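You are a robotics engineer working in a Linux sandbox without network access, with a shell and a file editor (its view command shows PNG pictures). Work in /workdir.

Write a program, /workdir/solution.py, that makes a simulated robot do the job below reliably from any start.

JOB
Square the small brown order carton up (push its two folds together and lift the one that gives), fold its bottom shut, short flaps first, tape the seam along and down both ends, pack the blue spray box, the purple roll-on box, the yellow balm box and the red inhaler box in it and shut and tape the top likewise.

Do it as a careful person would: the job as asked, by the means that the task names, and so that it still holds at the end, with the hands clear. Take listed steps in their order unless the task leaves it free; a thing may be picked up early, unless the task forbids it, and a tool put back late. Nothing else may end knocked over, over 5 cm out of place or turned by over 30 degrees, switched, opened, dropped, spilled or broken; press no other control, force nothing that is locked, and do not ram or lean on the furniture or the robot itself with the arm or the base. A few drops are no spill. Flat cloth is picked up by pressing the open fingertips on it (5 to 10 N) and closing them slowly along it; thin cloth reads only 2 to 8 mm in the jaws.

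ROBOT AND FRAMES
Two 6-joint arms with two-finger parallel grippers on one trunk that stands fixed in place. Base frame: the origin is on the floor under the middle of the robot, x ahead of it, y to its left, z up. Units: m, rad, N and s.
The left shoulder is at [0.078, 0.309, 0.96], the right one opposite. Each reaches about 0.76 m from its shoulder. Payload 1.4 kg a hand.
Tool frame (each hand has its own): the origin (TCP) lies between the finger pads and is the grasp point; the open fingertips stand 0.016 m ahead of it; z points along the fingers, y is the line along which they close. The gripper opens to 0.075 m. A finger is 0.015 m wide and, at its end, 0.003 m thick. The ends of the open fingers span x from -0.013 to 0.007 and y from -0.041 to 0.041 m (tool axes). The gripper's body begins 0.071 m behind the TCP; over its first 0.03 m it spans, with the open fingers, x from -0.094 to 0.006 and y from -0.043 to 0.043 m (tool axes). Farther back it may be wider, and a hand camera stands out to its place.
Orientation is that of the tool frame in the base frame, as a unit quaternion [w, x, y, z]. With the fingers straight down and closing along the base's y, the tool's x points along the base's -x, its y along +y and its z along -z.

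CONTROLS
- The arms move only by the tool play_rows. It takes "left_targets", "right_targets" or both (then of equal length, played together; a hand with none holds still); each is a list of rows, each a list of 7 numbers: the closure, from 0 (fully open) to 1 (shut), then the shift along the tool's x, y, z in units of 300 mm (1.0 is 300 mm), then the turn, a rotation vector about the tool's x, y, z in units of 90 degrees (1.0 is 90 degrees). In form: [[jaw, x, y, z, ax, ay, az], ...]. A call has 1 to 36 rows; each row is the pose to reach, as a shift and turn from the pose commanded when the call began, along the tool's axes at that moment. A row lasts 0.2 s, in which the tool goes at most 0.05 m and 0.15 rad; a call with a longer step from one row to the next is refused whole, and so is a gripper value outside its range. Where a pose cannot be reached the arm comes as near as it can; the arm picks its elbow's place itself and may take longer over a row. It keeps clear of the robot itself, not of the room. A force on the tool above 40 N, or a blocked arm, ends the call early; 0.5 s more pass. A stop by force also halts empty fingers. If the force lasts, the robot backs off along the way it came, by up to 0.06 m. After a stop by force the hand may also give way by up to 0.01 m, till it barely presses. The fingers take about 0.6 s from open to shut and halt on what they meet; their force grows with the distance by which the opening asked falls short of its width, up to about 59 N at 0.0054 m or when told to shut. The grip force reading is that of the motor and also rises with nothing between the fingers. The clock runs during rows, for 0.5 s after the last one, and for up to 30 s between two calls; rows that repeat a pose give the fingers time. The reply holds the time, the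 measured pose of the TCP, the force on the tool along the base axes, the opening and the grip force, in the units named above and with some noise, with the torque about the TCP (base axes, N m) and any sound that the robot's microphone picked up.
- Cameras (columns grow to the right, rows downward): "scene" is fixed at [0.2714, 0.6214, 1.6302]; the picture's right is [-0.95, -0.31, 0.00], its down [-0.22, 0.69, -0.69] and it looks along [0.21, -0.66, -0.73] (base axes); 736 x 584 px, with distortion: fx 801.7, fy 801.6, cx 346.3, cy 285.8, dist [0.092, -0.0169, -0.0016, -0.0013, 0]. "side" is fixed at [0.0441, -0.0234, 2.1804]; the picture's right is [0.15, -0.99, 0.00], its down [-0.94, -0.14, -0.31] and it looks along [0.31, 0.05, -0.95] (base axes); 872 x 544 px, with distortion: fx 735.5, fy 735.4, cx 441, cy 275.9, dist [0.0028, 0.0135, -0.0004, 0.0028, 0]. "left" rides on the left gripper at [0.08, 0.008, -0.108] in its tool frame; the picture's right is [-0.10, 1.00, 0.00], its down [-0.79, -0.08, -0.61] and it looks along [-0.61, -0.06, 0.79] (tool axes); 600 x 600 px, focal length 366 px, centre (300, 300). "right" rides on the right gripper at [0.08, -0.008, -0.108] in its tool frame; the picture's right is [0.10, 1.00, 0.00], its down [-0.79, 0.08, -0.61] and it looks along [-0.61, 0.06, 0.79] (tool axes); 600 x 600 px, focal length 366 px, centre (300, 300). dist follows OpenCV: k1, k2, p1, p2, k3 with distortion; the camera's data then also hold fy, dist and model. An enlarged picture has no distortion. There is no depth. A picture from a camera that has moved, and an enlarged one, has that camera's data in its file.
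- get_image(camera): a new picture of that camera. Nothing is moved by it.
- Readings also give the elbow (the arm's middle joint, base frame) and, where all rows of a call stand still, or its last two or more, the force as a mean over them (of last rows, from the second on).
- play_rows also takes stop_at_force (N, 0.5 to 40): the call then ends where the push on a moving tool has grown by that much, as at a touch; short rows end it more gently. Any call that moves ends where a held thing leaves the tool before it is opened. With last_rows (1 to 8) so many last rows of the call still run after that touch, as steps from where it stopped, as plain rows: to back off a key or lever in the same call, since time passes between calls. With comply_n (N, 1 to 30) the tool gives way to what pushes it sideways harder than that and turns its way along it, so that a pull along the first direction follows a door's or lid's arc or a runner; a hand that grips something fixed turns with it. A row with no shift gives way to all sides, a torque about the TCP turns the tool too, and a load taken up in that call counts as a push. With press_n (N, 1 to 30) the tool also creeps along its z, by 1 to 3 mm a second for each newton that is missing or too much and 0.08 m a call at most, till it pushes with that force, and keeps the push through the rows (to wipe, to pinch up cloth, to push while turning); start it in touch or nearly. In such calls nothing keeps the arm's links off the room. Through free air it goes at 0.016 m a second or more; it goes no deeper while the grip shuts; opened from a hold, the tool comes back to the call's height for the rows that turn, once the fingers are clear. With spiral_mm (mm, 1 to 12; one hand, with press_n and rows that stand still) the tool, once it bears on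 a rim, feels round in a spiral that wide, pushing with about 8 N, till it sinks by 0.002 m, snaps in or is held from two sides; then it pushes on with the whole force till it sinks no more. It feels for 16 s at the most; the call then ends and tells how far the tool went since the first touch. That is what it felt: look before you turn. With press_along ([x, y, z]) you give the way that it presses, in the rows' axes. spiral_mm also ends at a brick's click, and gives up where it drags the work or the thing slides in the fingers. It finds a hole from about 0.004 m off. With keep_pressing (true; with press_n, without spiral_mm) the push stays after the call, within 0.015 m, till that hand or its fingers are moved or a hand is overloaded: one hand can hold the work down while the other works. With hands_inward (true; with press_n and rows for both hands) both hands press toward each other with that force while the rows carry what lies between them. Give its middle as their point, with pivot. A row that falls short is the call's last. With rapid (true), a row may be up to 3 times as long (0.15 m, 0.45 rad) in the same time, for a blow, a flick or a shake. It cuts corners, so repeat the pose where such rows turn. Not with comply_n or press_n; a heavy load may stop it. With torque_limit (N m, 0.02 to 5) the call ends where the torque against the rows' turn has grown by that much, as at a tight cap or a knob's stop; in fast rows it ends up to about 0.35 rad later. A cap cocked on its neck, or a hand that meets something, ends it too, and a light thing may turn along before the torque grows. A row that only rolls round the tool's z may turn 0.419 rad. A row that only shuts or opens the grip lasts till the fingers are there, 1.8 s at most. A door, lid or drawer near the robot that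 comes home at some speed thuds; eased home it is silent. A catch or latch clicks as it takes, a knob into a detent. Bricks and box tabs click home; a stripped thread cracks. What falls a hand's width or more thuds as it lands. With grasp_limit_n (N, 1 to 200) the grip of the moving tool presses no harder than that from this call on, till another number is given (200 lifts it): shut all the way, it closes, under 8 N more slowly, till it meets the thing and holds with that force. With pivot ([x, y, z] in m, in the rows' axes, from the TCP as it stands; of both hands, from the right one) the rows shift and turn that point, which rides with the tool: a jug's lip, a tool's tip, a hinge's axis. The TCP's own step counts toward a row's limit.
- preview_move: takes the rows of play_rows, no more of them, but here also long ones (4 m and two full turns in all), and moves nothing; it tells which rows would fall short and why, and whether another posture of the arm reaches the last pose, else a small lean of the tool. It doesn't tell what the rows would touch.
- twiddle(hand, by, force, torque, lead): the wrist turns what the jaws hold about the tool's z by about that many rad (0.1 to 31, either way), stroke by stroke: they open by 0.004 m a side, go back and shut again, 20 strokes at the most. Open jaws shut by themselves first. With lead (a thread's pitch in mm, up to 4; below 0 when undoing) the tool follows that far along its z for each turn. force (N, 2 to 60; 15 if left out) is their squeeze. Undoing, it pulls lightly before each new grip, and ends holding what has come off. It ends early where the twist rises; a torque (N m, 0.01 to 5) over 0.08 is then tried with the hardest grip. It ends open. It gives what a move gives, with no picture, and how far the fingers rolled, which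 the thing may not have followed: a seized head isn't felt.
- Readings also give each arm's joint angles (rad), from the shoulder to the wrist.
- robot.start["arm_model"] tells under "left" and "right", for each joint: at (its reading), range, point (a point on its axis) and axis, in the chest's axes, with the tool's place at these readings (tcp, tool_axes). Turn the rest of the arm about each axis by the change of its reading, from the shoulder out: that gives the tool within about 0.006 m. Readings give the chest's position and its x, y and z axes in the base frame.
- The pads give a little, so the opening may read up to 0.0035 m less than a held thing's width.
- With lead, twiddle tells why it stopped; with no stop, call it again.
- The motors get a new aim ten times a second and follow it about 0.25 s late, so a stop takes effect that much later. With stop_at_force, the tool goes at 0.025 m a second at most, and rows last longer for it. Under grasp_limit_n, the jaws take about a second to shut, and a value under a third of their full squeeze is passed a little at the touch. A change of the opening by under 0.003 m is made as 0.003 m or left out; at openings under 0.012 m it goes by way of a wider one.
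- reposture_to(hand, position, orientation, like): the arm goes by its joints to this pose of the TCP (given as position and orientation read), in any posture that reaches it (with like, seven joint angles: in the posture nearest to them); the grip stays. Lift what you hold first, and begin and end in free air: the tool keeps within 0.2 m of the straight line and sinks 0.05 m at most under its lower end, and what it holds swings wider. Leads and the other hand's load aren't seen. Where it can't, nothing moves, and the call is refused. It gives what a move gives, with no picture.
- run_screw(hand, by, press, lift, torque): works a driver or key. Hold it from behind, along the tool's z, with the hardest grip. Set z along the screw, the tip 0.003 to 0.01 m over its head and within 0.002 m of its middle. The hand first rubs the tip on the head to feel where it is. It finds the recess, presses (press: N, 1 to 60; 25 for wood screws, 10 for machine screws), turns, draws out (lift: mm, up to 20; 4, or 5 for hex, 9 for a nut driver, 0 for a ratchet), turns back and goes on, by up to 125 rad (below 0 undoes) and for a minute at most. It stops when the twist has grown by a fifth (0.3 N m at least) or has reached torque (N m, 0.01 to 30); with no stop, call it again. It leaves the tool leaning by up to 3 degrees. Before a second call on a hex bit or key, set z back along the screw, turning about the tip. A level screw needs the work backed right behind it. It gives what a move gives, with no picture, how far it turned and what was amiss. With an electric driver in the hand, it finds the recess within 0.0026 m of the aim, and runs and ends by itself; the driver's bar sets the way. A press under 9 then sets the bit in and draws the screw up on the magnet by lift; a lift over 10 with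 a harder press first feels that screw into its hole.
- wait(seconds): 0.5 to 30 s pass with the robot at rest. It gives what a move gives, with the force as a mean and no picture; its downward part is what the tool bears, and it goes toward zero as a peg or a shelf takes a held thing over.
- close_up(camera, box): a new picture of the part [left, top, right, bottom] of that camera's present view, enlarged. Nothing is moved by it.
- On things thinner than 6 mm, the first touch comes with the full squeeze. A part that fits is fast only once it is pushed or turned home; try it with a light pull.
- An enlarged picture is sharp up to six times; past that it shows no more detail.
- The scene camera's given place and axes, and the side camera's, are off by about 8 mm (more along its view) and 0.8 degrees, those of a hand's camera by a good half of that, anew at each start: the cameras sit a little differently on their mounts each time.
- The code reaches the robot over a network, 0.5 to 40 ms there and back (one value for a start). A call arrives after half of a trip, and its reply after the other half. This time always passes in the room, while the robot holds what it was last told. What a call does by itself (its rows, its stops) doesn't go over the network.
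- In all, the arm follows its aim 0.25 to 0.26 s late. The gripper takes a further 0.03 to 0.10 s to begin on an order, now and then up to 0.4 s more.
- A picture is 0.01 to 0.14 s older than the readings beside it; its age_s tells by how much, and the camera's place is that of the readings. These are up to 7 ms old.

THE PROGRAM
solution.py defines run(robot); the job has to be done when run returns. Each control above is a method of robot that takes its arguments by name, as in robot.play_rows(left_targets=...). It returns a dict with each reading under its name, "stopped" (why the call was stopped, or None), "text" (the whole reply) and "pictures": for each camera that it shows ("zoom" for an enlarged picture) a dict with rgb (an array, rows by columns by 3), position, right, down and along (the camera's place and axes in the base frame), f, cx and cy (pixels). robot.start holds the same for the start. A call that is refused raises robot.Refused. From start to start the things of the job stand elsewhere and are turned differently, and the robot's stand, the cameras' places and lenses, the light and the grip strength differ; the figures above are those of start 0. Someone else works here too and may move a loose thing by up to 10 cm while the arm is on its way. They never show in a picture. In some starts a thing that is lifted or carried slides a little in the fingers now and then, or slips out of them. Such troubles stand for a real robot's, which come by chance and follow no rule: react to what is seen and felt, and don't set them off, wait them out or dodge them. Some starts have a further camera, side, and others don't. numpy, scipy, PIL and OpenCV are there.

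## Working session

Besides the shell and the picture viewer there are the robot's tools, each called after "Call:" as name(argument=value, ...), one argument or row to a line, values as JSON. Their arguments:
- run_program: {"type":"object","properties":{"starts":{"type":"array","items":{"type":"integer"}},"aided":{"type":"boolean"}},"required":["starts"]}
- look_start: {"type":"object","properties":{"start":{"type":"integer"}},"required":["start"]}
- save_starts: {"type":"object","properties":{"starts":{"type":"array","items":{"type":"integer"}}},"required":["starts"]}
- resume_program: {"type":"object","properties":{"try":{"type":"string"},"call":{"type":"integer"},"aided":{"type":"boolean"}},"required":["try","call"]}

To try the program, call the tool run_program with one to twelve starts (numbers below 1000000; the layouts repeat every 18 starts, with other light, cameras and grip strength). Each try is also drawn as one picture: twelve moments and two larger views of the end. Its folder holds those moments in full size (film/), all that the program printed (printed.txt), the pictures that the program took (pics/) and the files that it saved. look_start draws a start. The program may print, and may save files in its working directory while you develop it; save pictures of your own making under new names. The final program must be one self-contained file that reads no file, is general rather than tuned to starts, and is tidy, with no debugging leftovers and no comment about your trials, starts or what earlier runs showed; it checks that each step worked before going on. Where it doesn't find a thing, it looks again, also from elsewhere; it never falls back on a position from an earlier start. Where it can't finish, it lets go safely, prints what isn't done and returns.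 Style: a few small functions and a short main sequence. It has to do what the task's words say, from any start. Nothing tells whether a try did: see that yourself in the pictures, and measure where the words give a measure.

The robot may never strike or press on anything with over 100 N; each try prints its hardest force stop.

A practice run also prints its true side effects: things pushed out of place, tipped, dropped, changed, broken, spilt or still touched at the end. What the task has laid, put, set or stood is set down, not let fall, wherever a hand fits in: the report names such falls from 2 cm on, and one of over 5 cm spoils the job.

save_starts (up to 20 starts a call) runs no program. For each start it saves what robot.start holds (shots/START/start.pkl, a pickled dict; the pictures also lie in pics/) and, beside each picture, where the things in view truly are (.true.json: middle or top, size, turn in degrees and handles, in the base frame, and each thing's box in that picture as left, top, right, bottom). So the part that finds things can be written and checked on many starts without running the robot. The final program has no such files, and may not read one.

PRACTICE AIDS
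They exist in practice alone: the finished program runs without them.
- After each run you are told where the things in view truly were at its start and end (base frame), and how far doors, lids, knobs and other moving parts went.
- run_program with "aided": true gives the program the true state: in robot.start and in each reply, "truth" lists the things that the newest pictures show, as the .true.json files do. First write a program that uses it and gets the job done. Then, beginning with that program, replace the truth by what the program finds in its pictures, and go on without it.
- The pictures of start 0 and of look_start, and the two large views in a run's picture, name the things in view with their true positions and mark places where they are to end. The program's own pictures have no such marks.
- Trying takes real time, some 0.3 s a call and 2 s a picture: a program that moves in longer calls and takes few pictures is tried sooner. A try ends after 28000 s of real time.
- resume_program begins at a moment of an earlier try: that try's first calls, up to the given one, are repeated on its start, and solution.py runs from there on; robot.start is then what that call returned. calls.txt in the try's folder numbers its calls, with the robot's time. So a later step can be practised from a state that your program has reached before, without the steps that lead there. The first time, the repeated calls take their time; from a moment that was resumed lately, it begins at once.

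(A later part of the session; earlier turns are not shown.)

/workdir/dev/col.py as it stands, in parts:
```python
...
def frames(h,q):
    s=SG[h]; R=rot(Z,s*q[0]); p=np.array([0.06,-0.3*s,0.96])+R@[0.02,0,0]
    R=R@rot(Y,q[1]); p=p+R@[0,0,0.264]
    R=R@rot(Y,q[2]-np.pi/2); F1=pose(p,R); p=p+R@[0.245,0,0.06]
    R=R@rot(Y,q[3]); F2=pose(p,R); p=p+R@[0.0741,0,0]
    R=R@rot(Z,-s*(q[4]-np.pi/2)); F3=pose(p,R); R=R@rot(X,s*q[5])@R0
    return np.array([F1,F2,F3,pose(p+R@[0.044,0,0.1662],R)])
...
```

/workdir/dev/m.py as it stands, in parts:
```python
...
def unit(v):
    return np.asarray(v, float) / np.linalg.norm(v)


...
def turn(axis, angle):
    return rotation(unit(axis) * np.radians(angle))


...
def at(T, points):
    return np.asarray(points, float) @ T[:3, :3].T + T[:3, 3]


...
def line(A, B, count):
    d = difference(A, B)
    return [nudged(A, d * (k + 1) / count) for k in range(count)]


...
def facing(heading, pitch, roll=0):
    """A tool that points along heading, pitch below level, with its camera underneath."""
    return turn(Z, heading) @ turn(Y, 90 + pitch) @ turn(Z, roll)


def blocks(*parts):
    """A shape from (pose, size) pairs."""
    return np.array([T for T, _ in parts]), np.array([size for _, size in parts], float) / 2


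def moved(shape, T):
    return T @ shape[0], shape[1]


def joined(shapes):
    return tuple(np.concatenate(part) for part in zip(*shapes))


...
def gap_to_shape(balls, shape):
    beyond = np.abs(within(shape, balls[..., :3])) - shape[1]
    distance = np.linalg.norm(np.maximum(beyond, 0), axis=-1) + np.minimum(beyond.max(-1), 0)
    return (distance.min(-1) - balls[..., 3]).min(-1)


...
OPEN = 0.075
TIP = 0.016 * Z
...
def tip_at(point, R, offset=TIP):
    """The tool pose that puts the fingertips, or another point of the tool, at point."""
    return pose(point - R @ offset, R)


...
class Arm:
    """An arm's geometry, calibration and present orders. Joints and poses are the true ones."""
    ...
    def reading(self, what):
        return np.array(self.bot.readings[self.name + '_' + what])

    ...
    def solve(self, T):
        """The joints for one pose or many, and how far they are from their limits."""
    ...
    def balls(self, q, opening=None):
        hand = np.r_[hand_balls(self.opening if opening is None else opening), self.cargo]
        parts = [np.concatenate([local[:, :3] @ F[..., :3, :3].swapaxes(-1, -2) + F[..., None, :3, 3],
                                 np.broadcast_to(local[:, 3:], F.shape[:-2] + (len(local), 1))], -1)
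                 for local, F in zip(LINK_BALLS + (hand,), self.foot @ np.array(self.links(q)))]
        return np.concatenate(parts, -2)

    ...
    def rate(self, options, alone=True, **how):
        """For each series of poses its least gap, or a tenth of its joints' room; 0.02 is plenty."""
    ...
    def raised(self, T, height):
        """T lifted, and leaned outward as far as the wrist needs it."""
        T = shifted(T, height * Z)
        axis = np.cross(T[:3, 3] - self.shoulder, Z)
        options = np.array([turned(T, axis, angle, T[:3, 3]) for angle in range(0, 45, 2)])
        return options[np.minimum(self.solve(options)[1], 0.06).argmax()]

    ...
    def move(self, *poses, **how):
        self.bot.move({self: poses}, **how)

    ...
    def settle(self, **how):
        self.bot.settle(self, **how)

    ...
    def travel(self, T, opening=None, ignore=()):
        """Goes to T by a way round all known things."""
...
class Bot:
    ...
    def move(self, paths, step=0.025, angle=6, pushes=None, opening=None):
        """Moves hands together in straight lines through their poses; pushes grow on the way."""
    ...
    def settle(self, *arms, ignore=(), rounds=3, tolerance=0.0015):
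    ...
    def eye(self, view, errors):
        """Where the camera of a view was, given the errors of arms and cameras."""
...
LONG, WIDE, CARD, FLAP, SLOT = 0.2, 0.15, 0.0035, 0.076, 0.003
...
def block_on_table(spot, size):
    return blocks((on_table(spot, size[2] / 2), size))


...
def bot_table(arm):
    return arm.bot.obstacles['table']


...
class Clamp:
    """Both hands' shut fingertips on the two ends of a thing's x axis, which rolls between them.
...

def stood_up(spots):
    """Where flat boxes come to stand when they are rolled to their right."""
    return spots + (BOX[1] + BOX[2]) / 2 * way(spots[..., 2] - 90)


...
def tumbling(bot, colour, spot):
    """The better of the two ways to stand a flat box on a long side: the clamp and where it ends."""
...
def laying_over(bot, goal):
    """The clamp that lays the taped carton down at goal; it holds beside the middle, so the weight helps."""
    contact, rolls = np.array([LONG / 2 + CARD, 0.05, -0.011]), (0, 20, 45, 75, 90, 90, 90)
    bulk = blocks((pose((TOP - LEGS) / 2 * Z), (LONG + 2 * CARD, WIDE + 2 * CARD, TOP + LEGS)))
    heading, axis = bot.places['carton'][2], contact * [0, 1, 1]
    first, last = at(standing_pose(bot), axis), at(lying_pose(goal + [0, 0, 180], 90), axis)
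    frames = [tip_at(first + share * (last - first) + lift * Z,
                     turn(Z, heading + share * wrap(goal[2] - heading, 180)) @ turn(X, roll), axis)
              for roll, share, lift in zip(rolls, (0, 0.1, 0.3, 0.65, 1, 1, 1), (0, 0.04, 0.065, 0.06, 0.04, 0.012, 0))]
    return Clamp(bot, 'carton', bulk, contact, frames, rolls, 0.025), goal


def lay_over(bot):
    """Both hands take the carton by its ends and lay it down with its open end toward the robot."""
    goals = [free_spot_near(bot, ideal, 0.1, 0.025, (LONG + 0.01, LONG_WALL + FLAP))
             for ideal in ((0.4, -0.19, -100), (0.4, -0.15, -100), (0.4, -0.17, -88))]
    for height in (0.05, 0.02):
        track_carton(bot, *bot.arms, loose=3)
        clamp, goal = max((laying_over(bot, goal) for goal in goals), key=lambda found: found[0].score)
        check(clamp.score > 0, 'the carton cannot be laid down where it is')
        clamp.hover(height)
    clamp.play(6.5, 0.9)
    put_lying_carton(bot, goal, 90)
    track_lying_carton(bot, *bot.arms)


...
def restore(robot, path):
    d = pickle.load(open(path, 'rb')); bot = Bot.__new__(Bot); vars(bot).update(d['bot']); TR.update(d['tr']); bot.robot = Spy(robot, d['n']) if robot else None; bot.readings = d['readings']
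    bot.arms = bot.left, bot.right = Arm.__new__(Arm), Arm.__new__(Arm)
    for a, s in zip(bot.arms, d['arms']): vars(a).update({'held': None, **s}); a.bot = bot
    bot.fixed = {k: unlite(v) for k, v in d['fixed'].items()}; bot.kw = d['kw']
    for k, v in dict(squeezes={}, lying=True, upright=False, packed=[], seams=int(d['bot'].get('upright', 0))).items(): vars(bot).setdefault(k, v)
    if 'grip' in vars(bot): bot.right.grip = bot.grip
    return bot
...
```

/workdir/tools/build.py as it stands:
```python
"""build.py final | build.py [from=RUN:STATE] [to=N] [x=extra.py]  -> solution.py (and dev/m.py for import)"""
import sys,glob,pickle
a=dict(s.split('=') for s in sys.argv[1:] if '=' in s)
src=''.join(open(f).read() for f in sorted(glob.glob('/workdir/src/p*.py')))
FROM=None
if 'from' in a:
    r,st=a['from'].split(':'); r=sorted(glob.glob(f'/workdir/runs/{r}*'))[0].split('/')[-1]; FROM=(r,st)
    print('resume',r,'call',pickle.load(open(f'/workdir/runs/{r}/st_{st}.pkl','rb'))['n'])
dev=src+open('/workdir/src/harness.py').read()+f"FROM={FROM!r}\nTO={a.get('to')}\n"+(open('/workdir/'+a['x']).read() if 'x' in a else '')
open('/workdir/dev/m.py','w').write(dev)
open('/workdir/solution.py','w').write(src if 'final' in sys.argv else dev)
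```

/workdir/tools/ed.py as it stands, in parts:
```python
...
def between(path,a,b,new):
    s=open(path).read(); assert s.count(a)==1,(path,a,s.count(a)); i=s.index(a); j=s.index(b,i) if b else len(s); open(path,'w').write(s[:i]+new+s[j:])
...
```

Call:
resume_program(
  try="097_start8",
  call=108,
  aided=true,
)

```text
start 8: the program ran to its end; ended at 356 s after 125 calls; force stops 0; side effects: none; picture: runs/102_start8/film.png
truly, at the start (base frame, m): small brown order carton middle [0.291, -0.22, 0.742], turned -118.0 degrees; blue spray box middle [0.626, 0.125, 0.757], turned -161.0 degrees; small brown order carton inside top [0.249, -0.198, 0.818], turned -118.0 degrees; purple roll-on box middle [0.493, 0.074, 0.757], turned 119.0 degrees; yellow balm box middle [0.438, -0.086, 0.757], turned 140.0 degrees; red inhaler box middle [0.578, -0.117, 0.757], turned 53.0 degrees; small brown order carton left wall middle [0.303, -0.198, 0.748], turned to 2.0 degrees (shut 90.0, open 0.0); small brown order carton left top flap middle [0.38, -0.239, 0.748], turned to 0.0 degrees (shut 90.0, open 0.0); small brown order carton front top flap middle [0.371, -0.263, 0.742], turned to 0.0 degrees (shut 90.0, open 0.0); small brown order carton left bottom flap middle [0.225, -0.157, 0.748], turned to 0.0 degrees (shut 90.0, open 0.0); small brown order carton front bottom flap middle [0.21, -0.177, 0.742], turned to 0.0 degrees (shut 90.0, open 0.0); small brown order carton back wall middle [0.22, -0.352, 0.751], turned to 178.0 degrees (shut 90.0, open 0.0); small brown order carton back top flap middle [0.301, -0.395, 0.751], turned to 0.0 degrees (shut 90.0, open 0.0); small brown order carton back bottom flap middle [0.14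, -0.309, 0.751], turned to 0.0 degrees (shut 90.0, open 0.0); carton leaflet middle [0.678, -0.233, 0.873], turned -135.0 degrees; red tape gun middle [0.09, -0.545, 0.769], turned -35.0 degrees
truly, at the end (base frame, m): small brown order carton middle [0.288, -0.255, 0.742], turned -115.0 degrees; blue spray box middle [0.626, 0.125, 0.757], turned -161.0 degrees; small brown order carton inside top [0.245, -0.235, 0.818], turned -115.0 degrees; purple roll-on box middle [0.493, 0.074, 0.757], turned 119.0 degrees; yellow balm box middle [0.394, -0.046, 0.757], turned 101.0 degrees; red inhaler box middle [0.578, -0.117, 0.757], turned 53.0 degrees; small brown order carton left wall middle [0.299, -0.232, 0.748], turned to 2.0 degrees (shut 90.0, open 0.0); small brown order carton left top flap middle [0.378, -0.269, 0.748], turned to 0.0 degrees (shut 90.0, open 0.0); small brown order carton left bottom flap middle [0.219, -0.195, 0.748], turned to 0.0 degrees (shut 90.0, open 0.0); small brown order carton front top flap middle [0.371, -0.293, 0.742], turned to 0.1 degrees (shut 90.0, open 0.0); small brown order carton front bottom flap middle [0.205, -0.216, 0.742], turned to 0.1 degrees (shut 90.0, open 0.0); carton leaflet middle [0.678, -0.233, 0.873], turned -135.0 degrees; small brown order carton back wall middle [0.225, -0.39, 0.751], turned to 178.0 degrees (shut 90.0, open 0.0); small brown order carton back top flap middle [0.307, -0.429, 0.751], turned to 0.0 degrees (shut 90.0, open 0.0); small brown order carton back bottom flap middle [0.142, -0.352, 0.751], turned to 0.0 degrees (shut 90.0, open 0.0)
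truly, parts that move: small brown order carton left wall turns from 90 (shut) to 0 (open) degrees: 2 at the start, 2 to 2 on the way, 2 at the end; small brown order carton left top flap turns from 90 (shut) to 0 (open) degrees: 0 at the start, 0 to 0 on the way, 0 at the end; small brown order carton front top flap turns from 90 (shut) to 0 (open) degrees: 0 at the start, 0 to 0.1 on the way, 0.1 at the end; small brown order carton left bottom flap turns from 90 (shut) to 0 (open) degrees: 0 at the start, 0 to 0 on the way, 0 at the end; small brown order carton front bottom flap turns from 90 (shut) to 0 (open) degrees: 0 at the start, 0 to 0.1 on the way, 0.1 at the end; small brown order carton back wall turns from 90 (shut) to 0 (open) degrees: 178 at the start, 178 to 178 on the way, 178 at the end; small brown order carton back top flap turns from 90 (shut) to 0 (open) degrees: 0 at the start, 0 to 0 on the way, 0 at the end; small brown order carton back bottom flap turns from 90 (shut) to 0 (open) degrees: 0 at the start, 0 to 0 on the way, 0 at the end
off [-0.008  0.001  0.315]
128 lean35 spin90 flip0 F4.0 z[0.6 0.2 -0.8] | tilt 27
 near l[0 -2 -0] r[2 -5 -2] | sq l[4 2 3] r[-2 -3 -1] F[4.5 -0.1 -1.3] [-3.4 0.3 0.4] | up l[3 -4 -1] r[-2 -9 -3]
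145 lean35 spin90 flip0 F2.5 z[0.6 0.2 -0.8] | tilt 25
 near l[1 2 2] r[0 -5 0] | sq l[2 2 3] r[-2 -2 2] F[3 0.1 -1.2] [-2.3 0.3 -0.5] | up l[2 -2 -2] r[-1 -7 -5]
162 lean35 spin110 flip0 F4.0 z[0.6 0.4 -0.7] | tilt 25
 near l[1 3 3] r[0 1 2] | sq l[2 4 5] r[-2 2 3] F[5.6 0.6 -2.9] [-3.6 0.2 0.3] | up l[2 -2 0] r[-3 -8 -5]
179 lean35 spin70 flip0 F4.0 z[0.6 0 -0.8] | tilt 26
 near l[0 1 1] r[1 -3 -1] | sq l[2 4 3] r[-2 -2 -1] F[4.9 -0.1 -1.8] [-3.4 0 0.3] | up l[3 0 -1] r[-2 -9 -5]
196 lean45 spin90 flip0 F4.0 z[0.7 0.2 -0.7] | tilt 0
 near l[-2 4 2] r[-1 -2 0] | sq l[2 4 4] r[-3 -4 -1] F[4 -0.2 -0.6] [-3.6 0.5 0.2] | up l[19 0 17] r[-14 -9 0]
213 lean28 spin90 flip0 F4.0 z[0.5 0.2 -0.9] | tilt 24
 near l[1 2 3] r[0 -1 -1] | sq l[4 4 5] r[-2 1 -1] F[4.3 0 -1.7] [-3.5 0.2 0.8] | up l[3 1 0] r[-2 -4 -3]
228 lean35 spin90 flip1 F4.0 z[-0.6 -0.2 -0.8] | tilt -34
 near l[-4 -7 4] r[-1 -1 1] | sq l[-4 -7 5] r[1 -2 1] F[-4.9 0.2 -1.9] [4 -0.5 -0.5] | up l[-6 -14 1] r[-1 -8 0]
35 90 0 no room left -0.007717634743756507
```

```bash
cd /workdir
grep -n "takes_hold\|meeting_point\|squeezes\|Clamp\|bot_table" src/p*.py tools/dry.py | cut -c1-170; cat tools/dry.py; cat tools/dryall.sh
```

```text
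src/p2_arm.py:43:def meeting_point(inward):
src/p2_arm.py:48:def takes_hold(inward):
src/p2_arm.py:50:    roots = np.array([[x, y, -0.05] for x in (0.006, -0.094) for y in (-0.024, 0.024)]) - meeting_point(inward)
src/p2_arm.py:306:        self.tints, self.flat, self.squeezes = {}, {}, {}
src/p5_boxes.py:63:                      touch=joined([bot_table(arm), block_on_table(spots[0], size)]))
src/p5_boxes.py:68:def bot_table(arm):
src/p5_boxes.py:132:class Clamp:
src/p5_boxes.py:181:        if takes_hold(-sign * R[0]):
src/p5_boxes.py:182:            tip = meeting_point(-sign * R[0])
src/p5_boxes.py:208:        found.append((Clamp(bot, colour, blocks((np.eye(4), size)), (size[0] / 2, 0.022, -0.002), frames, rolls, 0.012), stood_up(spot)))
src/p5_boxes.py:221:    clamp.play(next(bot.squeezes.setdefault(colour, itertools.cycle((6.5, 8, 9.5, 5)))), 1.5)
src/p8_tape.py:142:    choices = list(itertools.product((0.01, 0.025, 0.04, 0.055, -0.02), (-0.052, -0.06), [R for R in tools if takes_hold(-R[2])]))
src/p8_tape.py:143:    holds = [K @ tip_at([x, y, TOP + CARD / 2], R, meeting_point(-R[2])) for x, y, R in choices]
src/p8b_pack.py:14:    return Clamp(bot, 'carton', bulk, contact, frames, rolls, 0.025), goal
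"""dry.py START [V=1]: perfect kinematics, no physics; fits return their guess"""
import sys,pickle,os,io,contextlib,json,glob; sys.path.insert(0,'/workdir/dev')
import m; from m import *
class Mock:
    class Refused(Exception): pass
    def __init__(s,n):
        s.start=pickle.load(open(f'/workdir/shots/{n}/start.pkl','rb')); s.t=0; s.calls=0; s.worst={}; s.bot=None; s.limit=0
        s.ideal=Bot(s); s.T={a:a.command for a in s.ideal.arms}; s.op={a:0.075 for a in s.T}
        if m.FROM:
            b=restore(None,'/workdir/runs/%s/st_%s.pkl'%m.FROM); s.T={a:c.command for a,c in zip(s.ideal.arms,b.arms)}
    def read(s):
        r=dict(t=s.t,stopped=None,text='t: 0'); s.calls+=1
        for a,c in zip(s.ideal.arms,s.bot.arms):
            q=c.aim-c.offsets+BACKLASH*c.lead/FRICTION; x,y,z,w=Rotation.from_matrix(s.T[a][:3,:3]).as_quat(); h=a.name
            r.update({h+'_position':s.T[a][:3,3],h+'_orientation':[w,x,y,z],h+'_joint angles':np.insert(q,2,0),h+'_contact_force':[0,0,0],h+'_opening':s.op[a] or (0.034 if s.limit==30 else 0.021 if s.limit==200 else 0.004),h+'_gripper_force':0})
        return r
    def play_rows(s,**kw):
        n=0; s.limit=kw.get('grasp_limit_n',s.limit)
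        for a in s.ideal.arms:
            T0=s.T[a]
            for r in kw.get(a.name+'_targets',[]):
                T=T0@pose(np.array(r[1:4])*0.3,rotation(np.array(r[4:7])*np.pi/2)); assert steps_between(s.T[a],T,0.05,8.59)<=1; assert 0<=r[0]<=1; s.T[a]=T; s.op[a]=0.075*(1-r[0]); n=len(kw[a.name+'_targets'])
        s.t+=0.2*n+0.5; return s.read()
    def get_image(s,camera): return {'pictures':{camera:s.start['pictures'][camera]},'text':'','stopped':None}
    def close_up(s,camera,box): return {'pictures':{'zoom':s.start['pictures'].get(camera,s.start['pictures']['scene'])},'text':'','stopped':None}
    def wait(s,seconds): s.t+=seconds; return s.read()
class FakeFit:
    def teach(s): pass
    def __init__(s,bot,model,guess,spread,views,colours,reach=0.02,others=None,**kw):
        model(np.array(guess,float)); s.x=np.array(guess,float); s.places=[v.place for v in views]; s.covariance=np.eye(len(guess)+6*len(views))*1e-6; s.doubt=np.zeros(len(guess)); s.support=200; s.hits=s.totals=[100]*len(views); s.shift=np.zeros(48); s.quality=0.9; s.pixel=[0.001]*len(views); s.views=views; s.model=model
def from_truth(n):
    import lay; t=lay.truth(n)
    def survey(bot):
        bot.table=on_table([0.325+lay.OFF[n][0],-0.165+lay.OFF[n][1],0]) if n in lay.OFF else on_table([0.183,-0.135,-45]); bot.table_size=size=np.array([0.52,0.985])
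        bot.places['leaflet']=table_spot(bot,0.413,0.285,0); bot.places['gun']=table_spot(bot,0.224,-0.356,10)
        bot.obstacles={'table':blocks((bot.table@pose([0.26,0,-0.1]),(0.53,2.5,0.2))),'leaflet':joined([leaflet_shape(bot.places['leaflet']),block_on_table(bot.places['leaflet'],LEAFLET[:2]+(0.02,))]),'wall':blocks((bot.table@pose(0.62*X),(0.2,2.5,2))),'gun':gun_bulk(on_table(bot.places['gun'],GUN_LEVEL))}
        k=t['carton']; put_flat_carton(bot,np.r_[(np.array(k['centre'])+0.075*way(k['yaw']))[:2],k['yaw']])
        for name,b in t.items():
            if name.endswith('box') and name.split()[0] in BOXES: put_box(bot,name.split()[0],np.r_[b['centre'][:2],b['yaw']],b['centre'][2]<0.77)
        rest(*bot.arms)
    m.find_gun=lambda *a: None; m._tc=lambda *a: 1; View.share=lambda *a: (1,1); m.TRIES=1
    m.STEPS[:2]=[('-',lambda b:None),('-',survey)]; m.AFTER.clear()
if __name__=='__main__':
    if not m.FROM: from_truth(int(sys.argv[1]))
    if os.environ.get('AT'):
        m.FROM=('../../tmp/mock/'+sys.argv[1],os.environ['AT'])
    m.find_gun=lambda *a: None; m._tc=lambda *a: 1; View.share=lambda *a: (1,1); m.TRIES=1
    mock=Mock(int(sys.argv[1])); d='/tmp/mock/'+sys.argv[1]; os.makedirs(d,exist_ok=True); os.chdir(d); m.Fit=FakeFit
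    send=Bot.send
    def s2(self,*a,**k): mock.bot=self; return send(self,*a,**k)
    Bot.send=s2
    order=Arm.order; SKIP=('send','move','f','travel','move_by','press','run','settle','set_jaws','attempt','<listcomp>','<dictcomp>','h','g','push_flaps','o2','rest','squeeze')
    def o2(self,q):
        B=self.balls(q); other=self.bot.left if self.side>0 else self.bot.right; n=len(B)-len(self.cargo); big=B[:n][B[:n,3]>0.009]; ob=self.bot.obstacles; h=self.name[0].upper()
        vs=[('arms',gap_to_balls(B,other.balls(other.aim))),('trunk'+h,gap_to_shape(B,TRUNK)),('room'+h,self.solve(self.tool(q))[1]/4)]
        vs+=[(k+h,gap_to_shape(np.r_[big,B[n:]] if k!='table' else big,ob[k])) for k in ob if k not in('carton','unknown')]
        for key,v in vs:
            if v<0.006:
                st=[f for f in traceback.extract_stack() if f.filename.endswith('m.py') and f.name not in SKIP][-1]; key=(key,st.name+'^'*self.bot.upright)
                if v<mock.worst.get(key,(9,))[0]: mock.worst[key]=(float(v),st.lineno)
        return order(self,q)
    Arm.order=o2
    if os.environ.get('LAX'): m.check=lambda c,w: c or print('CHECK',w)
    out=io.StringIO()
    with contextlib.redirect_stdout(out): m.run(mock)
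    o=out.getvalue(); print(o if os.environ.get('V') else o[o.index('!!' if '!!' in o else 'FAILED'):] if 'FAILED' in o else '\n'.join(l for l in o.split('\n') if l.startswith('CHECK')))
    print('t=%.0f calls=%d'%(mock.t,mock.calls),' '.join('%s/%s:%d=%.0f'%(*k,v[1],v[0]*1000) for k,v in sorted(mock.worst.items(),key=lambda kv:kv[1])))
#!/bin/bash
# dry-run layouts (default all), short report
cd /workdir; L=${@:-0 1 2 3 4 5 6 7 8 9 10 11 12 13 14 15 16 17}
for n in $L; do echo $n; done | xargs -P 2 -I{} sh -c 'OMP_NUM_THREADS=1 OPENBLAS_NUM_THREADS=1 timeout 550 python3 tools/dry.py {} > /tmp/dry{}.txt 2>&1'
for n in $L; do echo "$n: $(cat /tmp/dry$n.txt | grep -v '^== state' | tr -d "'\n" | cut -c1-${W:-260})"; done
```

```bash
cd /workdir && python3 - <<'EOF'
import sys; sys.path.insert(0,'tools'); from ed import *
between(p5,'class Clamp:','def stood_up(spots):','''class Clamp:
    """A finger pad of each hand on the two ends of a thing's x axis, which rolls between them.

    Only the pads grip, so the jaws are open, and the other finger reaches past the thing's edge.
    frames are the thing's poses along the way and rolls how far it has rolled at each. The
    hands' paths have one more pose at either end, gap outside the thing.
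    """

    def __init__(self, bot, name, shape, contact, frames, rolls, gap, opening):
        self.bot, self.frames, self.opening = bot, np.array([frames[0], *frames, frames[-1]]), opening
        self.paths, self.pads, self.score = {}, {}, 1
        toward_left = 1 if frames[0][1, 0] > 0 else -1
        for arm in bot.arms:
            tools, pads, costs = clamp_tools(-arm.side * toward_left, tuple(contact), tuple(rolls), gap, opening)
            idle = np.c_[pads * [1, -1, 1], np.ones(len(pads))]
            clear = gap_to_shape(np.einsum('nkij,nj->nki', tools, idle) * [1, 1, 1, 0], shape) > 0.007
            options, pads, costs = self.frames @ tools[clear], pads[clear], costs[clear]
            scores = arm.rate(options, ignore=(name,), opening=opening, touch=moved(shape, self.frames[:, None, None]))
            best = (np.minimum(scores, 0.012) - costs - (scores < 0.003)).argmax()
            self.paths[arm], self.pads[arm] = options[best], pads[best]
            self.score = min(self.score, scores[best] if scores[best] >= 0.003 else -1)
            if self.score < 0:
                return

    def hover(self, height):
        for arm, path in self.paths.items():
            arm.travel(arm.raised(path[0], height), self.opening)

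    def squeeze(self, index, force, lift=0, **how):
        """Pushes toward the other hand's pad, since the soft arms would else slip past each other."""
        left, right = (at(arm.place, pad) for arm, pad in self.pads.items())
        axis = self.frames[index][:3, :3] @ self.frames[index - 1][:3, :3].T @ unit(right - left)
        self.bot.move({arm: [path[index]] for arm, path in self.paths.items()}, **how,
                      pushes={arm: (lift / 2 * Z - force * arm.side * axis, pad) for arm, pad in self.pads.items()})

    def play(self, force, weight):
        last = len(self.frames) - 2
        self.bot.move({arm: path[:1] for arm, path in self.paths.items()}, step=0.015)
        self.bot.settle(*self.paths)
        self.bot.move({arm: line(path[0], path[1], 6)[4:5] for arm, path in self.paths.items()}, step=0.004)
        for index in range(1, last + 1):
            self.squeeze(index, force, weight * (1 < index < last), step=0.008 if index > 1 else 0.003, angle=4)
        self.squeeze(last, 0, step=0.003)
        self.bot.move({arm: [path[-1], arm.raised(path[-1], 0.06)] for arm, path in self.paths.items()}, step=0.015)


@functools.cache
def clamp_tools(sign, contact, rolls, gap, opening):
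    """Ways to hold a pad against an end: the tool in the thing's frames, the touching point and a cost."""
    tools, pads, costs = [], [], []
    points = [(contact + outside * X) * [sign, 1, 1] for outside in (gap, *[0] * len(rolls), gap)]
    for lean, spin in itertools.product((28, 34), (-110, -90, -70, 70, 90, 110)):
        R = facing(90 + 90 * sign, 90 - lean, spin)
        pad = TIP + [0.006, -opening / 2, 0] * np.clip(-5 * sign * R[0], -1, 1)
        for follow, start in itertools.product((1, 0.6, 0.3, 0), range(-75, 46, 15)):
            tools.append([tip_at(point, turn(X, start + (follow - 1) * roll) @ R, pad)
                          for point, roll in zip(points, (rolls[0], *rolls, rolls[-1]))])
            pads.append(pad)
            costs.append(0.004 * (1 - follow) * (2 if abs(spin) == 90 else 1) + 1e-4 * abs(lean - 34))
    return np.array(tools), np.array(pads), np.array(costs)


''')
sub(p5,"""        found.append((Clamp(bot, colour, blocks((np.eye(4), size)), (size[0] / 2, 0.022, -0.002), frames, rolls, 0.012), stood_up(spot)))
""","""        clamp = Clamp(bot, colour, blocks((np.eye(4), size)), (size[0] / 2, 0.024, 0), frames, rolls, 0.012, 0.064)
        found.append((clamp, stood_up(spot)))
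""")
sub(p5,"clamp.play(next(bot.squeezes.setdefault(colour, itertools.cycle((6.5, 8, 9.5, 5)))), 1.5)","clamp.play(4.5, 1.5)")
sub(p2,"self.tints, self.flat, self.squeezes = {}, {}, {}","self.tints, self.flat = {}, {}")
sub(p5,"""joined([bot_table(arm), block_on_table(spots[0], size)]))""","""joined([arm.bot.obstacles['table'], block_on_table(spots[0], size)]))""")
sub(p5,"""def bot_table(arm):
    return arm.bot.obstacles['table']


""","")
sub(pp,"np.array([LONG / 2 + CARD, 0.05, -0.011])","np.array([LONG / 2 + CARD, 0.056, -0.011])")
sub(pp,"frames, rolls, 0.025), goal","frames, rolls, 0.025, OPEN), goal")
sub(pp,"clamp.play(6.5, 0.9)","clamp.play(4.5, 0.9)")
EOF
python3 tools/build.py >/dev/null; cat > /tmp/a.py <<'EOF'
import sys; sys.path.insert(0,'dev'); from m import *
bot=restore(None,'runs/097_start8/st_c108.pkl'); c='yellow'
for k in ('purple','blue','red','carton'): bot.obstacles.pop(k)
t=time.time()
for h in (90,60,30,120,150):
  print('heading',h)
  for x in (0.3,0.36,0.42,0.48,0.54):
    row=[]
    for y in (-0.12,-0.06,0,0.06,0.12,0.18):
        cl,_=tumbling(bot,c,np.array([x,y,h])); row.append('%3.0f'%(cl.score*1000 if cl and cl.score>0 else -1 if cl else -2))
    print(x,*row)
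print((time.time()-t)/150)
EOF
sed -i "s#runs/097_start8/st_c108.pkl'); c='yellow'#runs/097_start3/st_c149.pkl'); c='yellow'#" /tmp/a.py; python3 /tmp/a.py
```

```text
heading 90
0.3  14  14  13  14  14  14
0.36  15  16  12  12  11  16
0.42  14  14  14  14  14  14
0.48  14  14  12  12  12  12
0.54  -1  -1  -1  -1  -1  -1
heading 60
0.3  12  12  12  12  11  10
0.36  15  15  15  15  14  14
0.42  14  14  14  14  14  13
0.48  -1  -1  -1  -1  -1  -1
0.54  -2  -2  -2  -2  -2  -2
heading 30
0.3   8   8   8   8   8   3
0.36  16  14  16  14  14  14
0.42  15  12  12  12  12  14
0.48  -1  -1  -1  -1  -1  -1
0.54  -1  -2  -2  -2  -2  -2
heading 120
0.3  12  12  12  12  12  13
0.36  14  14  14  14  14  14
0.42  12  12  12  12  14  14
0.48  12  12  -1  -1  -1  -1
0.54  12  10  -2  -2  -2  -2
heading 150
0.3   8   8   8  12  12  12
0.36  15  14  15  15  16  12
0.42  15  14  14  14  14  15
0.48  13  -1  -1  -1  -1  -1
0.54  -1  -1  -2  -2  -2  -2
0.24155768553415935
```

```bash
cd /workdir && grep -n "NOTE\|!!\|meet" runs/097_start13/printed.txt | cut -c1-260; grep -l "meet the other" runs/*/printed.txt; cat src/p7*.py
```

```text
29:   NOTE 427 ['left hand out of reach, approached as far as the arm can: row 1 (row 1: the arm would meet the other arm; short by 0.008 m and 0.035 rad)']
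30:!! call 429 shut_and_tape:2295 fold_flaps:2074 press_near_flap:2058 settle:380 settle:512 send:472 take:480
35:!! call 504 shut_and_tape:2295 fold_flaps:2074 press_near_flap:2057 approach:1825
40:!! call 563 shut_and_tape:2295 fold_flaps:2074 press_near_flap:2057 approach:1825
runs/025_start3/printed.txt
runs/031_start3/printed.txt
runs/076_start9/printed.txt
runs/097_start13/printed.txt

# ---------------------------------------------------------------------------- the standing carton
# Its frame has x along the seam, toward the left hand, and y toward the right shoulder.

FAR, LEFT_END, NEAR, RIGHT_END = range(4)
TOP = (LONG_WALL + CARD) / 2
LEGS = LONG_WALL / 2 + FLAP
CREASE = 0.2    # the torque that bends a flap


def stand_height(bot):
    return TOP if bot.upright else LEGS


def standing_pose(bot, spot=None):
    return on_table(bot.places['carton'] if spot is None else spot, stand_height(bot))


def standing_carton(bot, x):
    """The shape for a spot, the angle between the walls and those of the upper flaps."""
    return carton_shape(standing_pose(bot, x[:3]), x[3], x[4:], [90 * bot.upright] * 4)


def put_standing_carton(bot, spot=None, flaps=None):
    bot.places['carton'], bot.lying = bot.places['carton'] if spot is None else spot, False
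    bot.flaps = bot.flaps if flaps is None else np.array(flaps, float)
    bot.obstacles['carton'] = standing_carton(bot, np.r_[bot.places['carton'], bot.fold, bot.flaps])


def fit_carton(bot, spot, flaps, views, reach, loose):
    spread = np.r_[reach, reach, 400 * reach, 4, [loose] * 4]
    return Fit(bot, lambda x: standing_carton(bot, x), np.r_[spot, bot.fold, flaps], spread, views, CARD_AND_TAPE,
               reach, others_than(bot, 'carton', *bot.packed))


def accept_carton(bot, fit):
    if fit.quality > 0.55 and fit.support > 80 and (fit.doubt[:3] < [0.002, 0.002, 1]).all():
        bot.fold = fit.x[3]
        put_standing_carton(bot, fit.x[:3], fit.x[4:])
        fit.teach()
        return True


def standing_fits(bot, views):
    """Fits of the standing carton, begun with the ways in which folded flaps spring back."""
    spot, size = bot.places['carton'], (LONG, WIDE, stand_height(bot) + TOP + 0.03)
    found = locate(views, CARD_AND_TAPE, size, Map(spot[:2], (0.25, 0.25)), np.arange(38, 218, 6))[1]
    for start in [found] + [spot] * (not bot.lying):
        for flaps in ((0, 0, 0, 0), (0, 45, 0, 45), (45, 87, 0, 87), (55, 87, 55, 87), (90, 90, 90, 90)):
            yield fit_carton(bot, start, flaps, views, 0.03, 15)


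def find_carton(bot):
    """Looks for the carton afresh: it may have been moved, have sprung open or lie on its side."""
    for slopes in ((35, 60), (50, 85), (25, 50)):
        views = carton_views(bot, slopes)
        fits = [(fit, accept_lying_carton) for fit in lying_fits(bot, views)] if not bot.packed else []
        fits += [(fit, accept_carton) for fit in standing_fits(bot, views)] if bot.fold > 70 else []
        fit, accept = max(fits, key=lambda found: found[0].support * found[0].quality)
        if accept(bot, fit):
            return
    raise Trouble('the carton is not clearly seen')


def track_carton(bot, *arms, loose=10):
    """Looks at the standing carton; loose tells how far its flaps may be from where they should."""
    views = [bot.look(arm) for arm in arms] + bot.look_fixed(at(standing_pose(bot), 0.03 * Z), 0.25)
    check(accept_carton(bot, fit_carton(bot, bot.places['carton'], bot.flaps, views, 0.015, loose)), 'the carton is not as it should be')


def approach(bot, stations):
    """Brings hands to poses in the carton's frame, with given openings, and looks at it from there."""
    for _ in range(3):
        start = bot.places['carton']
        for arm, (T, opening) in sorted(stations.items(), key=lambda station: -station[0].side):
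            arm.travel(standing_pose(bot) @ T, opening)
        track_carton(bot, *stations)
        if near_spot(bot.places['carton'], start, 0.012, 5):
            return standing_pose(bot)
    raise Trouble('the carton keeps moving')


def flap_frame(bot, k, angle):
    """At the middle of an upper flap's hinge: x along it, y toward its free edge, z outward."""
    return carton_shape(np.eye(4), bot.fold, [angle] * 4)[0][3 * k + 1] @ pose(-FLAP / 2 * Y)


def pinch(bot, k, x, r, pitch, angle=0):
    """A hand's hold on a long flap that is folded by angle."""
    unfolded = flap_frame(bot, k, 0)
    return flap_frame(bot, k, angle) @ inverse(unfolded) @ pose(unfolded[:3, 3] * [0, 1, 1] + [x, 0, r], facing(180, pitch))


def backed(T, distance):
    return T @ pose(-distance * Z)


def holds_card(arm):
    return 0.001 < arm.reading('opening') < 0.008


def work_spot(bot, aside=0):
    """The one place where both hands can do all their work on the carton, or one to the left of it."""
    return free_spot_near(bot, [0.415 - 0.4 * aside, aside - 0.17, 128], 0.1, 0.017, (LONG + 0.01, WIDE + 0.01), (0.27, 0.05))


def flap_hold(bot, K, carried, tilts):
    """The best way to pinch the far flap of the carton at K and to take it through the poses carried.

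    The tool may begin tilted about the hinge's direction; the carton then follows that tilt first.
    """
    choices = list(itertools.product((0.01, 0.04, -0.02), (52, 65, 40, 30), tilts))
    options = []
    for x, pitch, tilt in choices:
        hold = pinch(bot, FAR, x, FLAP - min(0.071 * way(pitch)[1] - 0.018, 0.038), pitch, bot.flaps[FAR])
        inside = turned(K @ hold, K[:3, 0], tilt, at(K @ hold, 0 * Z))
        tilted = turned(K, K[:3, 0], tilt, at(K, [0, WIDE / 2 + CARD, -stand_height(bot)]))
        options.append([backed(inside, 0.075), inside] + [T @ hold for T in [tilted] + carried] + [backed(carried[-1] @ hold, 0.075)])
    costs = [0.05 * abs(x - 0.01) + 5e-5 * abs(pitch - 52) + 2e-4 * tilt for x, pitch, tilt in choices]
    return bot.left.choose(options, costs, ignore=('carton',), opening=0.04)


def carry_by_flap(bot, path):
    left, (outside, inside, tilted, *carried, away) = bot.left, path
    left.travel(outside, 0.04, ignore=('carton',))
    left.settle()
    left.move(inside, step=0.01)
    left.move(tilted, step=0.012, opening=0)
    left.set_jaws(0, grasp_limit_n=40)
    check(holds_card(left), 'the flap was not gripped')
    left.move(*carried[:-1], step=0.012, angle=4)
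    left.settle(rounds=1)
    left.move(carried[-1], step=0.003)
    held = holds_card(left)
    left.set_jaws(0.04)
    left.move(away, step=0.012)
    check(held, 'the carton slipped out of the fingers')


def stand_up(bot):
    """Stands the lying carton on its far end: at first on its top flaps, later on its taped bottom."""
    if not bot.lying:
        return
    goal = pack_spot(bot) if bot.upright else work_spot(bot)

    def plan():
        start = bot.places['carton'] + [0, 0, 180]
        spots = np.linspace(start, np.r_[goal[:2], start[2] + wrap(goal[2] - start[2])], 3)
        rolled = [on_table(spot, stand_height(bot) * way(roll)[1] + (WIDE / 2 + CARD) * way(roll)[0] + lift) @ pose(0, turn(X, roll - 90))
                  for spot, roll, lift in zip(spots[[0, 0, 1, 2, 2, 2]], (0, 40, 70, 90, 90, 90), (0, 0.035, 0.03, 0.03, 0.012, 0))]
        return flap_hold(bot, rolled[0], rolled[1:], (4, 8, 12, 18, 26))

    start = bot.places['carton']
    hover(bot.left, plan()[0], 0.04, 0.03)
    track_lying_carton(bot, bot.left)
    check(near_spot(bot.places['carton'], start, 0.012, 5), 'the carton has moved')
    carry_by_flap(bot, plan())
    put_standing_carton(bot, goal)
    track_carton(bot, bot.left)


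def drag_carton(bot, goal):
    for _ in range(3):
        if near_spot(bot.places['carton'], goal, 0.012, 4):
            return

        def plan():
            spots = stroke(bot.places['carton'], goal)[0]
            return flap_hold(bot, standing_pose(bot), [standing_pose(bot, spots[1])] * 2, (0,))

        rest(bot.right)
        approach(bot, {bot.left: (inverse(standing_pose(bot)) @ plan()[0], 0.04)})
        carry_by_flap(bot, plan())
        put_standing_carton(bot, goal)
        track_carton(bot, bot.left)
    check(near_spot(bot.places['carton'], goal, 0.02, 6), 'the carton does not follow the hand')


def true_up(bot):
    """Shears the standing carton by its long flaps till it is square, or the short flaps would jam."""
    left, right = bot.arms
    for overshoot in (2, 4, 7, 11, None):
        if bot.seams or abs(bot.fold - 90) < 2.5:
            return
        check(overshoot, 'the standing carton does not stay square')
        holds = {left: pinch(bot, FAR, 0.04, 0.06, 45, bot.flaps[FAR]), right: pinch(bot, NEAR, -0.05, 0.06, 62, bot.flaps[NEAR])}
        K = approach(bot, {arm: (backed(T, 0.055), 0.04) for arm, T in holds.items()})
        bot.move({arm: [K @ T] for arm, T in holds.items()}, step=0.01)
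        bot.settle(left, right)
        bot.move({left: [], right: []}, opening=0)
        wanted = 90 + (overshoot if bot.fold < 90 else -1)
        right.move_by(K[:3, :3] @ (way(wanted) - way(bot.fold)) * WIDE, step=0.004)
        bot.settle(left, right, ignore=(Z, K[:3, 1]), rounds=2)
        bot.move({left: [], right: []}, opening=0.04)
        bot.move({arm: [backed(arm.goal, 0.055)] for arm in bot.arms}, step=0.012)
        bot.fold = 90
        track_carton(bot, left, right)


# ---------------------------------------------------------------------------- folding the flaps

def against_flap(bot, k, angle, r, aside, R, tip=TIP):
    """The tool with tip on a flap's outer face, r from the hinge; the push that folds the flap; tip."""
    F = flap_frame(bot, k, angle)
    return tip_at(at(F, [0, r, CARD / 2]) + aside, R, tip), -CREASE / r * F[:3, 2], tip


def push_flaps(bot, K, steps, share=1, **how):
    """Takes hands to poses, with pushes, that are given in the carton's frame K."""
    bot.move({arm: [K @ T] for arm, (T, _, _) in steps.items()}, **how,
             pushes={arm: (share * K[:3, :3] @ force, tip) for arm, (_, force, tip) in steps.items()})


def fold_short_flaps(bot):
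    """Folds both short flaps at once, lest the carton slide; the open right fingers then hold both down."""
    left, right = bot.arms

    def by_left(angle):
        r, pitch = (np.interp(angle, (0, 42, 97), values) for values in ((0.064, 0.054, 0.038), (10, 25, 25)))
        return against_flap(bot, LEFT_END, angle, r, 0.012 * Y, facing(180, pitch))

    def by_right(angle):
        r, y, pitch = (np.interp(angle, (0, 42, 95), values) for values in ((0.066, 0.058, 0.0625), (0.025, 0.025, 0.038), (62, 70, 76)))
        return against_flap(bot, RIGHT_END, angle, r, y * Y, facing(-90, pitch), TIP - OPEN / 2 * Y)

    start = np.clip(min(bot.flaps[[LEFT_END, RIGHT_END]]), 0, 30)
    ready = {left: shifted(by_left(start)[0], 0.015 * X), right: shifted(by_right(start)[0], -0.015 * X)}
    K = approach(bot, {left: (shifted(ready[left], [0.03, 0, 0.03]), 0.05), right: (shifted(ready[right], 0.04 * Z), OPEN)})
    bot.move({arm: [K @ T] for arm, T in ready.items()}, step=0.012)
    bot.settle(left, right)
    push_flaps(bot, K, {left: by_left(start), right: by_right(start)}, 0, step=0.005)
    for angle in [angle for angle in (10, 25, 42) if angle > start]:
        push_flaps(bot, K, {left: by_left(angle), right: by_right(angle)}, step=0.005)
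    for angle in (70, 97):
        push_flaps(bot, K, {left: by_left(angle)}, step=0.006)
    for angle in (60, 78, 95):
        push_flaps(bot, K, {right: by_right(angle)}, step=0.006)
    left.press(0 * Z, K @ shifted(by_left(97)[0], [0.03, 0, 0.035]), K @ shifted(by_left(97)[0], [0.09, 0, 0.06]), step=0.012)
    right.press(-2 * CREASE / 0.0625 * Z)
    right.settle(rounds=2)
    bot.flaps[[LEFT_END, RIGHT_END]] = 95
    put_standing_carton(bot)


def end_pinch(bot, k, angle):
    return pinch(bot, k, 0.087, 0.056, 30, angle)


def roll_long_flap(bot, k):
    """The left fingers pinch a long flap at its end and roll it most of the way shut."""
    left = bot.left
    opening = np.interp(bot.flaps[k], (30, 60), (0.04, 0.024))
    K = approach(bot, {left: (backed(end_pinch(bot, k, bot.flaps[k]), 0.055), opening)})
    start = bot.flaps[k]
    left.move(K @ backed(end_pinch(bot, k, start), 0.04))
    left.settle()
    left.move(K @ end_pinch(bot, k, start), step=0.008)
    left.set_jaws(0, grasp_limit_n=40)
    check(holds_card(left), 'a long flap was not gripped')
    left.press(-3 * Z)
    left.move(*[K @ end_pinch(bot, k, angle) for angle in np.linspace(start, 68, 6)[1:]], step=0.006, angle=3.5)
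    bot.flaps[k] = 68
    put_standing_carton(bot)
    return K


def slip_off(bot, K, k, angle):
    T = K @ end_pinch(bot, k, angle)
    bot.left.press(0 * Z, T, step=0.01)
    bot.left.set_jaws(0.016)
    bot.left.move(T, backed(shifted(T, 0.02 * K[:3, 0]), 0.03), step=0.01)


def on_far_flap(bot, angle):
    return against_flap(bot, FAR, angle, 0.042, -0.05 * X, facing(-90, 76))[0]


def press_far_flap(bot):
    """The right fingers leave the short flaps, once the far one holds them, and press that flat."""
    right, rolled = bot.right, bot.flaps[FAR] < 65
    K = roll_long_flap(bot, FAR) if rolled else standing_pose(bot)
    touch = K @ on_far_flap(bot, bot.flaps[FAR])
    if right.busy:
        right.press(0 * Z, shifted(right.goal, 0.055 * Z), step=0.012)
        right.move(shifted(touch, 0.03 * Z), step=0.012, opening=0)
    else:
        right.travel(shifted(touch, 0.03 * Z), 0)
    right.settle()
    right.press(-5 * Z, touch, step=0.005)
    if rolled:
        slip_off(bot, K, FAR, 68)
    right.press(-14 * Z, K @ on_far_flap(bot, 90), step=0.005)
    bot.flaps[FAR] = 90
    put_standing_carton(bot)


def press_near_flap(bot):
    """One left finger folds the near flap flat, and the other one lands on the far flap."""
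    left = bot.left

    def fork(angle):
        return against_flap(bot, NEAR, angle, 0.057, 0.066 * X, facing(195, np.interp(angle, (35, 90), (35, 52))), TIP - 0.02 * Y)

    ready = shifted(fork(35)[0], [0, 0.015, 0.015])
    if bot.flaps[NEAR] < 33:
        K = roll_long_flap(bot, NEAR)
        bot.wait(5)
        slip_off(bot, K, NEAR, 42)
        left.move(K @ shifted(ready, [0.05, 0, 0.03]), K @ ready, step=0.015, opening=0.04)
    else:
        K = approach(bot, {left: (ready, 0.04)})
    left.settle()
    for angle, share in ((50, 1), (70, 1.4), (90, 2.3)):
        push_flaps(bot, K, {left: fork(angle)}, share, step=0.006)
    left.press(-12 * Z)
    bot.right.press(0 * Z, shifted(bot.right.goal, 0.06 * Z), step=0.012)
    bot.flaps[NEAR] = 90
    put_standing_carton(bot)


def fold_flaps(bot):
    """Shuts the upper end, short flaps first; the left hand keeps holding it."""
    if bot.flaps[[LEFT_END, RIGHT_END]].min() < 75:
        drag_carton(bot, work_spot(bot))
        true_up(bot)
        fold_short_flaps(bot)
    press_far_flap(bot)
    press_near_flap(bot)
```

```bash
cd /workdir && cat > /tmp/b.py <<'EOF'
import sys; sys.path.insert(0,'dev'); from m import *
names=['up']*4+['fore']*7+['wrist']*3+['fl']*2+['motor']*2+['boom']*4+['cam']+(['fin']*11+['body']*3)*2
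def gaps(bot,cmd):
    B=[]
    for a in bot.arms:
        own=Arm.__new__(Arm); vars(own).update(vars(a)); own.foot=np.eye(4)
        q=own.solve(a.command)[0] if cmd else np.delete(a.reading('joint angles'),2)
        B.append(own.balls(q)[:len(names)])
    D=np.linalg.norm(B[0][:,None,:3]-B[1][None,:,:3],axis=-1)-B[0][:,None,3]-B[1][None,:,3]
    out={}
    for i in range(len(names)):
        for j in range(len(names)):
            k=(names[i],names[j]); out[k]=min(out.get(k,9),D[i,j])
    return ' '.join('%s/%s %.0f'%(*k,v*1000) for k,v in sorted(out.items(),key=lambda kv:kv[1])[:9])
import glob
for p in sys.argv[1:]:
    bot=restore(None,p); print(p,bot.places['carton']); print('  act',gaps(bot,0)); print('  cmd',gaps(bot,1))
EOF
python3 /tmp/b.py runs/097_start13/st_c429.pkl; sed -n 20,45p runs/097_start13/printed.txt | cut -c1-200; sed -n 425,430p runs/097_start13/calls.txt | cut -c1-200; grep -h "meet the other" runs/0{25,31,76}*/printed.txt | cut -c1-250; ls dev
```

```text
runs/097_start13/st_c429.pkl [  0.425  -0.179 129.808]
  act wrist/fore 44 wrist/up 61 body/fore 76 fin/body 78 fin/fore 80 body/up 86 fin/cam 86 fin/fl 92 fin/boom 94
  cmd wrist/fore 44 wrist/up 60 body/fore 76 fin/body 78 fin/fore 80 body/up 86 fin/cam 87 fin/fl 92 fin/boom 94
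  315 lying: fold 21.7 (true 22.0) err [ 4. -0.  0.] at [   0.458   -0.208 -100.801]
  345 lying: fold 92.6 (true 92.7) err [ 4. -0.  0.] at [   0.472   -0.131 -100.881]
== 5 square the carton: call 345 t=534 real 72 cpu 4
  350 lying: fold 93.3 (true 92.7) err [ 3. -2.  0.] at [   0.472   -0.131 -100.829]
  365 carton [  0.438  -0.166 128.851] fold 90 [-1.  0.  0. -0.] err [ 3. -0. -0.]  90 lw90 rw90 q 0.73 [148, 156, 210]
== 6 stand it up: call 365 t=565 real 21 cpu 3
  371 carton [  0.438  -0.166 128.693] fold 90 [-1.  0.  0. -0.] err [ 3. -1. -0.]  90 lw90 rw90 q 0.67 [46, 89, 140, 195]
  392 carton [  0.432  -0.17  127.182] fold 91 [-0. 95. -2. 96.] err [ 5. -0.  0.]  89 ftf4 lbf97 lw91 rbf97 rw91 q 0.76 [106, 122, 174]
  413 carton [  0.425  -0.179 129.808] fold 91 [91. 95. -6. 97.] err [ 4. -1. -0.]  90 bbf90 fbf-6 ftf4 lbf90 lw91 rbf90 rw91 q 0.73 [99, 131, 108]
   NOTE 427 ['left hand out of reach, approached as far as the arm can: row 1 (row 1: the arm would meet the other arm; short by 0.008 m and 0.035 rad)']
!! call 429 shut_and_tape:2295 fold_flaps:2074 press_near_flap:2058 settle:380 settle:512 send:472 take:480
Trouble: a move ended early: out of reach
  445 found carton [  0.427  -0.187 127.723]  fold 91 [51. 87. 35. 87.] T [0.363, -0.234, 0.869] yaw -52.0 tilt 90 fbf37 rbf86
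  483 carton [  0.427  -0.187 127.748] fold 91 [51. 87. 36. 87.] err [ 4. -0. -0.]  90 bbf52 fbf37 lbf88 lw91 rbf86 rw91 q 0.74 [96, 153, 172]
  504 carton [  0.425  -0.198 126.833] fold 91 [91. 87. 37. 87.] err [ 4.  0. -0.]  90 bbf90 fbf37 lbf90 lw91 rbf90 rw91 q 0.75 [125, 145, 86]
!! call 504 shut_and_tape:2295 fold_flaps:2074 press_near_flap:2057 approach:1825
Trouble: the carton has moved
  520 found carton [  0.432  -0.203 125.906]  fold 90 [50. 88. 36. 87.] T [0.366, -0.249, 0.869] yaw -54.0 tilt 90 fbf37 rbf86 rw91
  542 carton [  0.431  -0.204 125.926] fold 91 [51. 88. 36. 86.] err [ 4. -1. -0.]  90 bbf52 fbf37 lbf88 lw91 rbf86 rw91 q 0.72 [92, 148, 182]
  563 carton [  0.425  -0.217 124.848] fold 91 [91. 88. 36. 86.] err [ 4.  0. -0.]  90 bbf90 fbf37 lbf90 lw91 rbf90 rw91 q 0.75 [135, 145, 81]
!! call 563 shut_and_tape:2295 fold_flaps:2074 press_near_flap:2057 approach:1825
Trouble: the carton has moved
FAILED at call 563 run:2570 Trouble('gave up')
== state fail call 563 t=851
425 655.2 s play_rows
426 658.2 s play_rows
427 658.9 s play_rows
428 659.6 s reposture_to
429 660.4 s reposture_to
430 661.6 s play_rows
   NOTE 83 ['left hand out of reach, approached as far as the arm can: row 19 (row 19: the arm would meet the other arm; short by 0.009 m and 0.105 rad)']
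   NOTE 84 ['left hand out of reach, approached as far as the arm can: row 1 (row 1: the arm would meet the other arm; short by 0.008 m and 0.0 rad)']
{'stopped': None, 'text': 'left hand would fall short: row 1, 2, 3, 10 (row 1: the arm would meet the other arm; short by 0.034 m and 0.192 rad; no clear posture reaches the last pose from here; it does with the tool turned by [-0.332, -0.227, -0.332
{'stopped': None, 'text': 'left hand would fall short: row 3, 4, 5, 6, 7, 8, 9, 10 (row 3: the arm would meet the other arm; short by 0.052 m and 0.0 rad; no clear posture reaches the last pose from here; it does with the tool turned by [-0.192, 0.19
   NOTE 489 ['left hand out of reach, approached as far as the arm can: row 22 (row 22: the arm would meet the other arm; short by 0.018 m and 0.052 rad)']
__pycache__
b1.py
b2.py
b3.py
c2.py
c3.py
c4.py
c5a.py
c5b.py
c5c.py
c5d.py
c5e.py
c5f.py
c5g.py
c6.py
c7.py
c8.py
cal1.py
col.npy
col.py
d1.py
d2.py
d3.py
fit.py
fitcol.py
gun.py
k1.py
kin.py
lay.py
lib.py
m.py
map1.py
mock.py
ops.py
s1.py
s2.py
solid.py
sph.py
t2.py
t3.py
t4.py
t5.py
t6.py
t7.py
t_lay.py
t_reach1.py
v1.py
v2.py
vis.py
```

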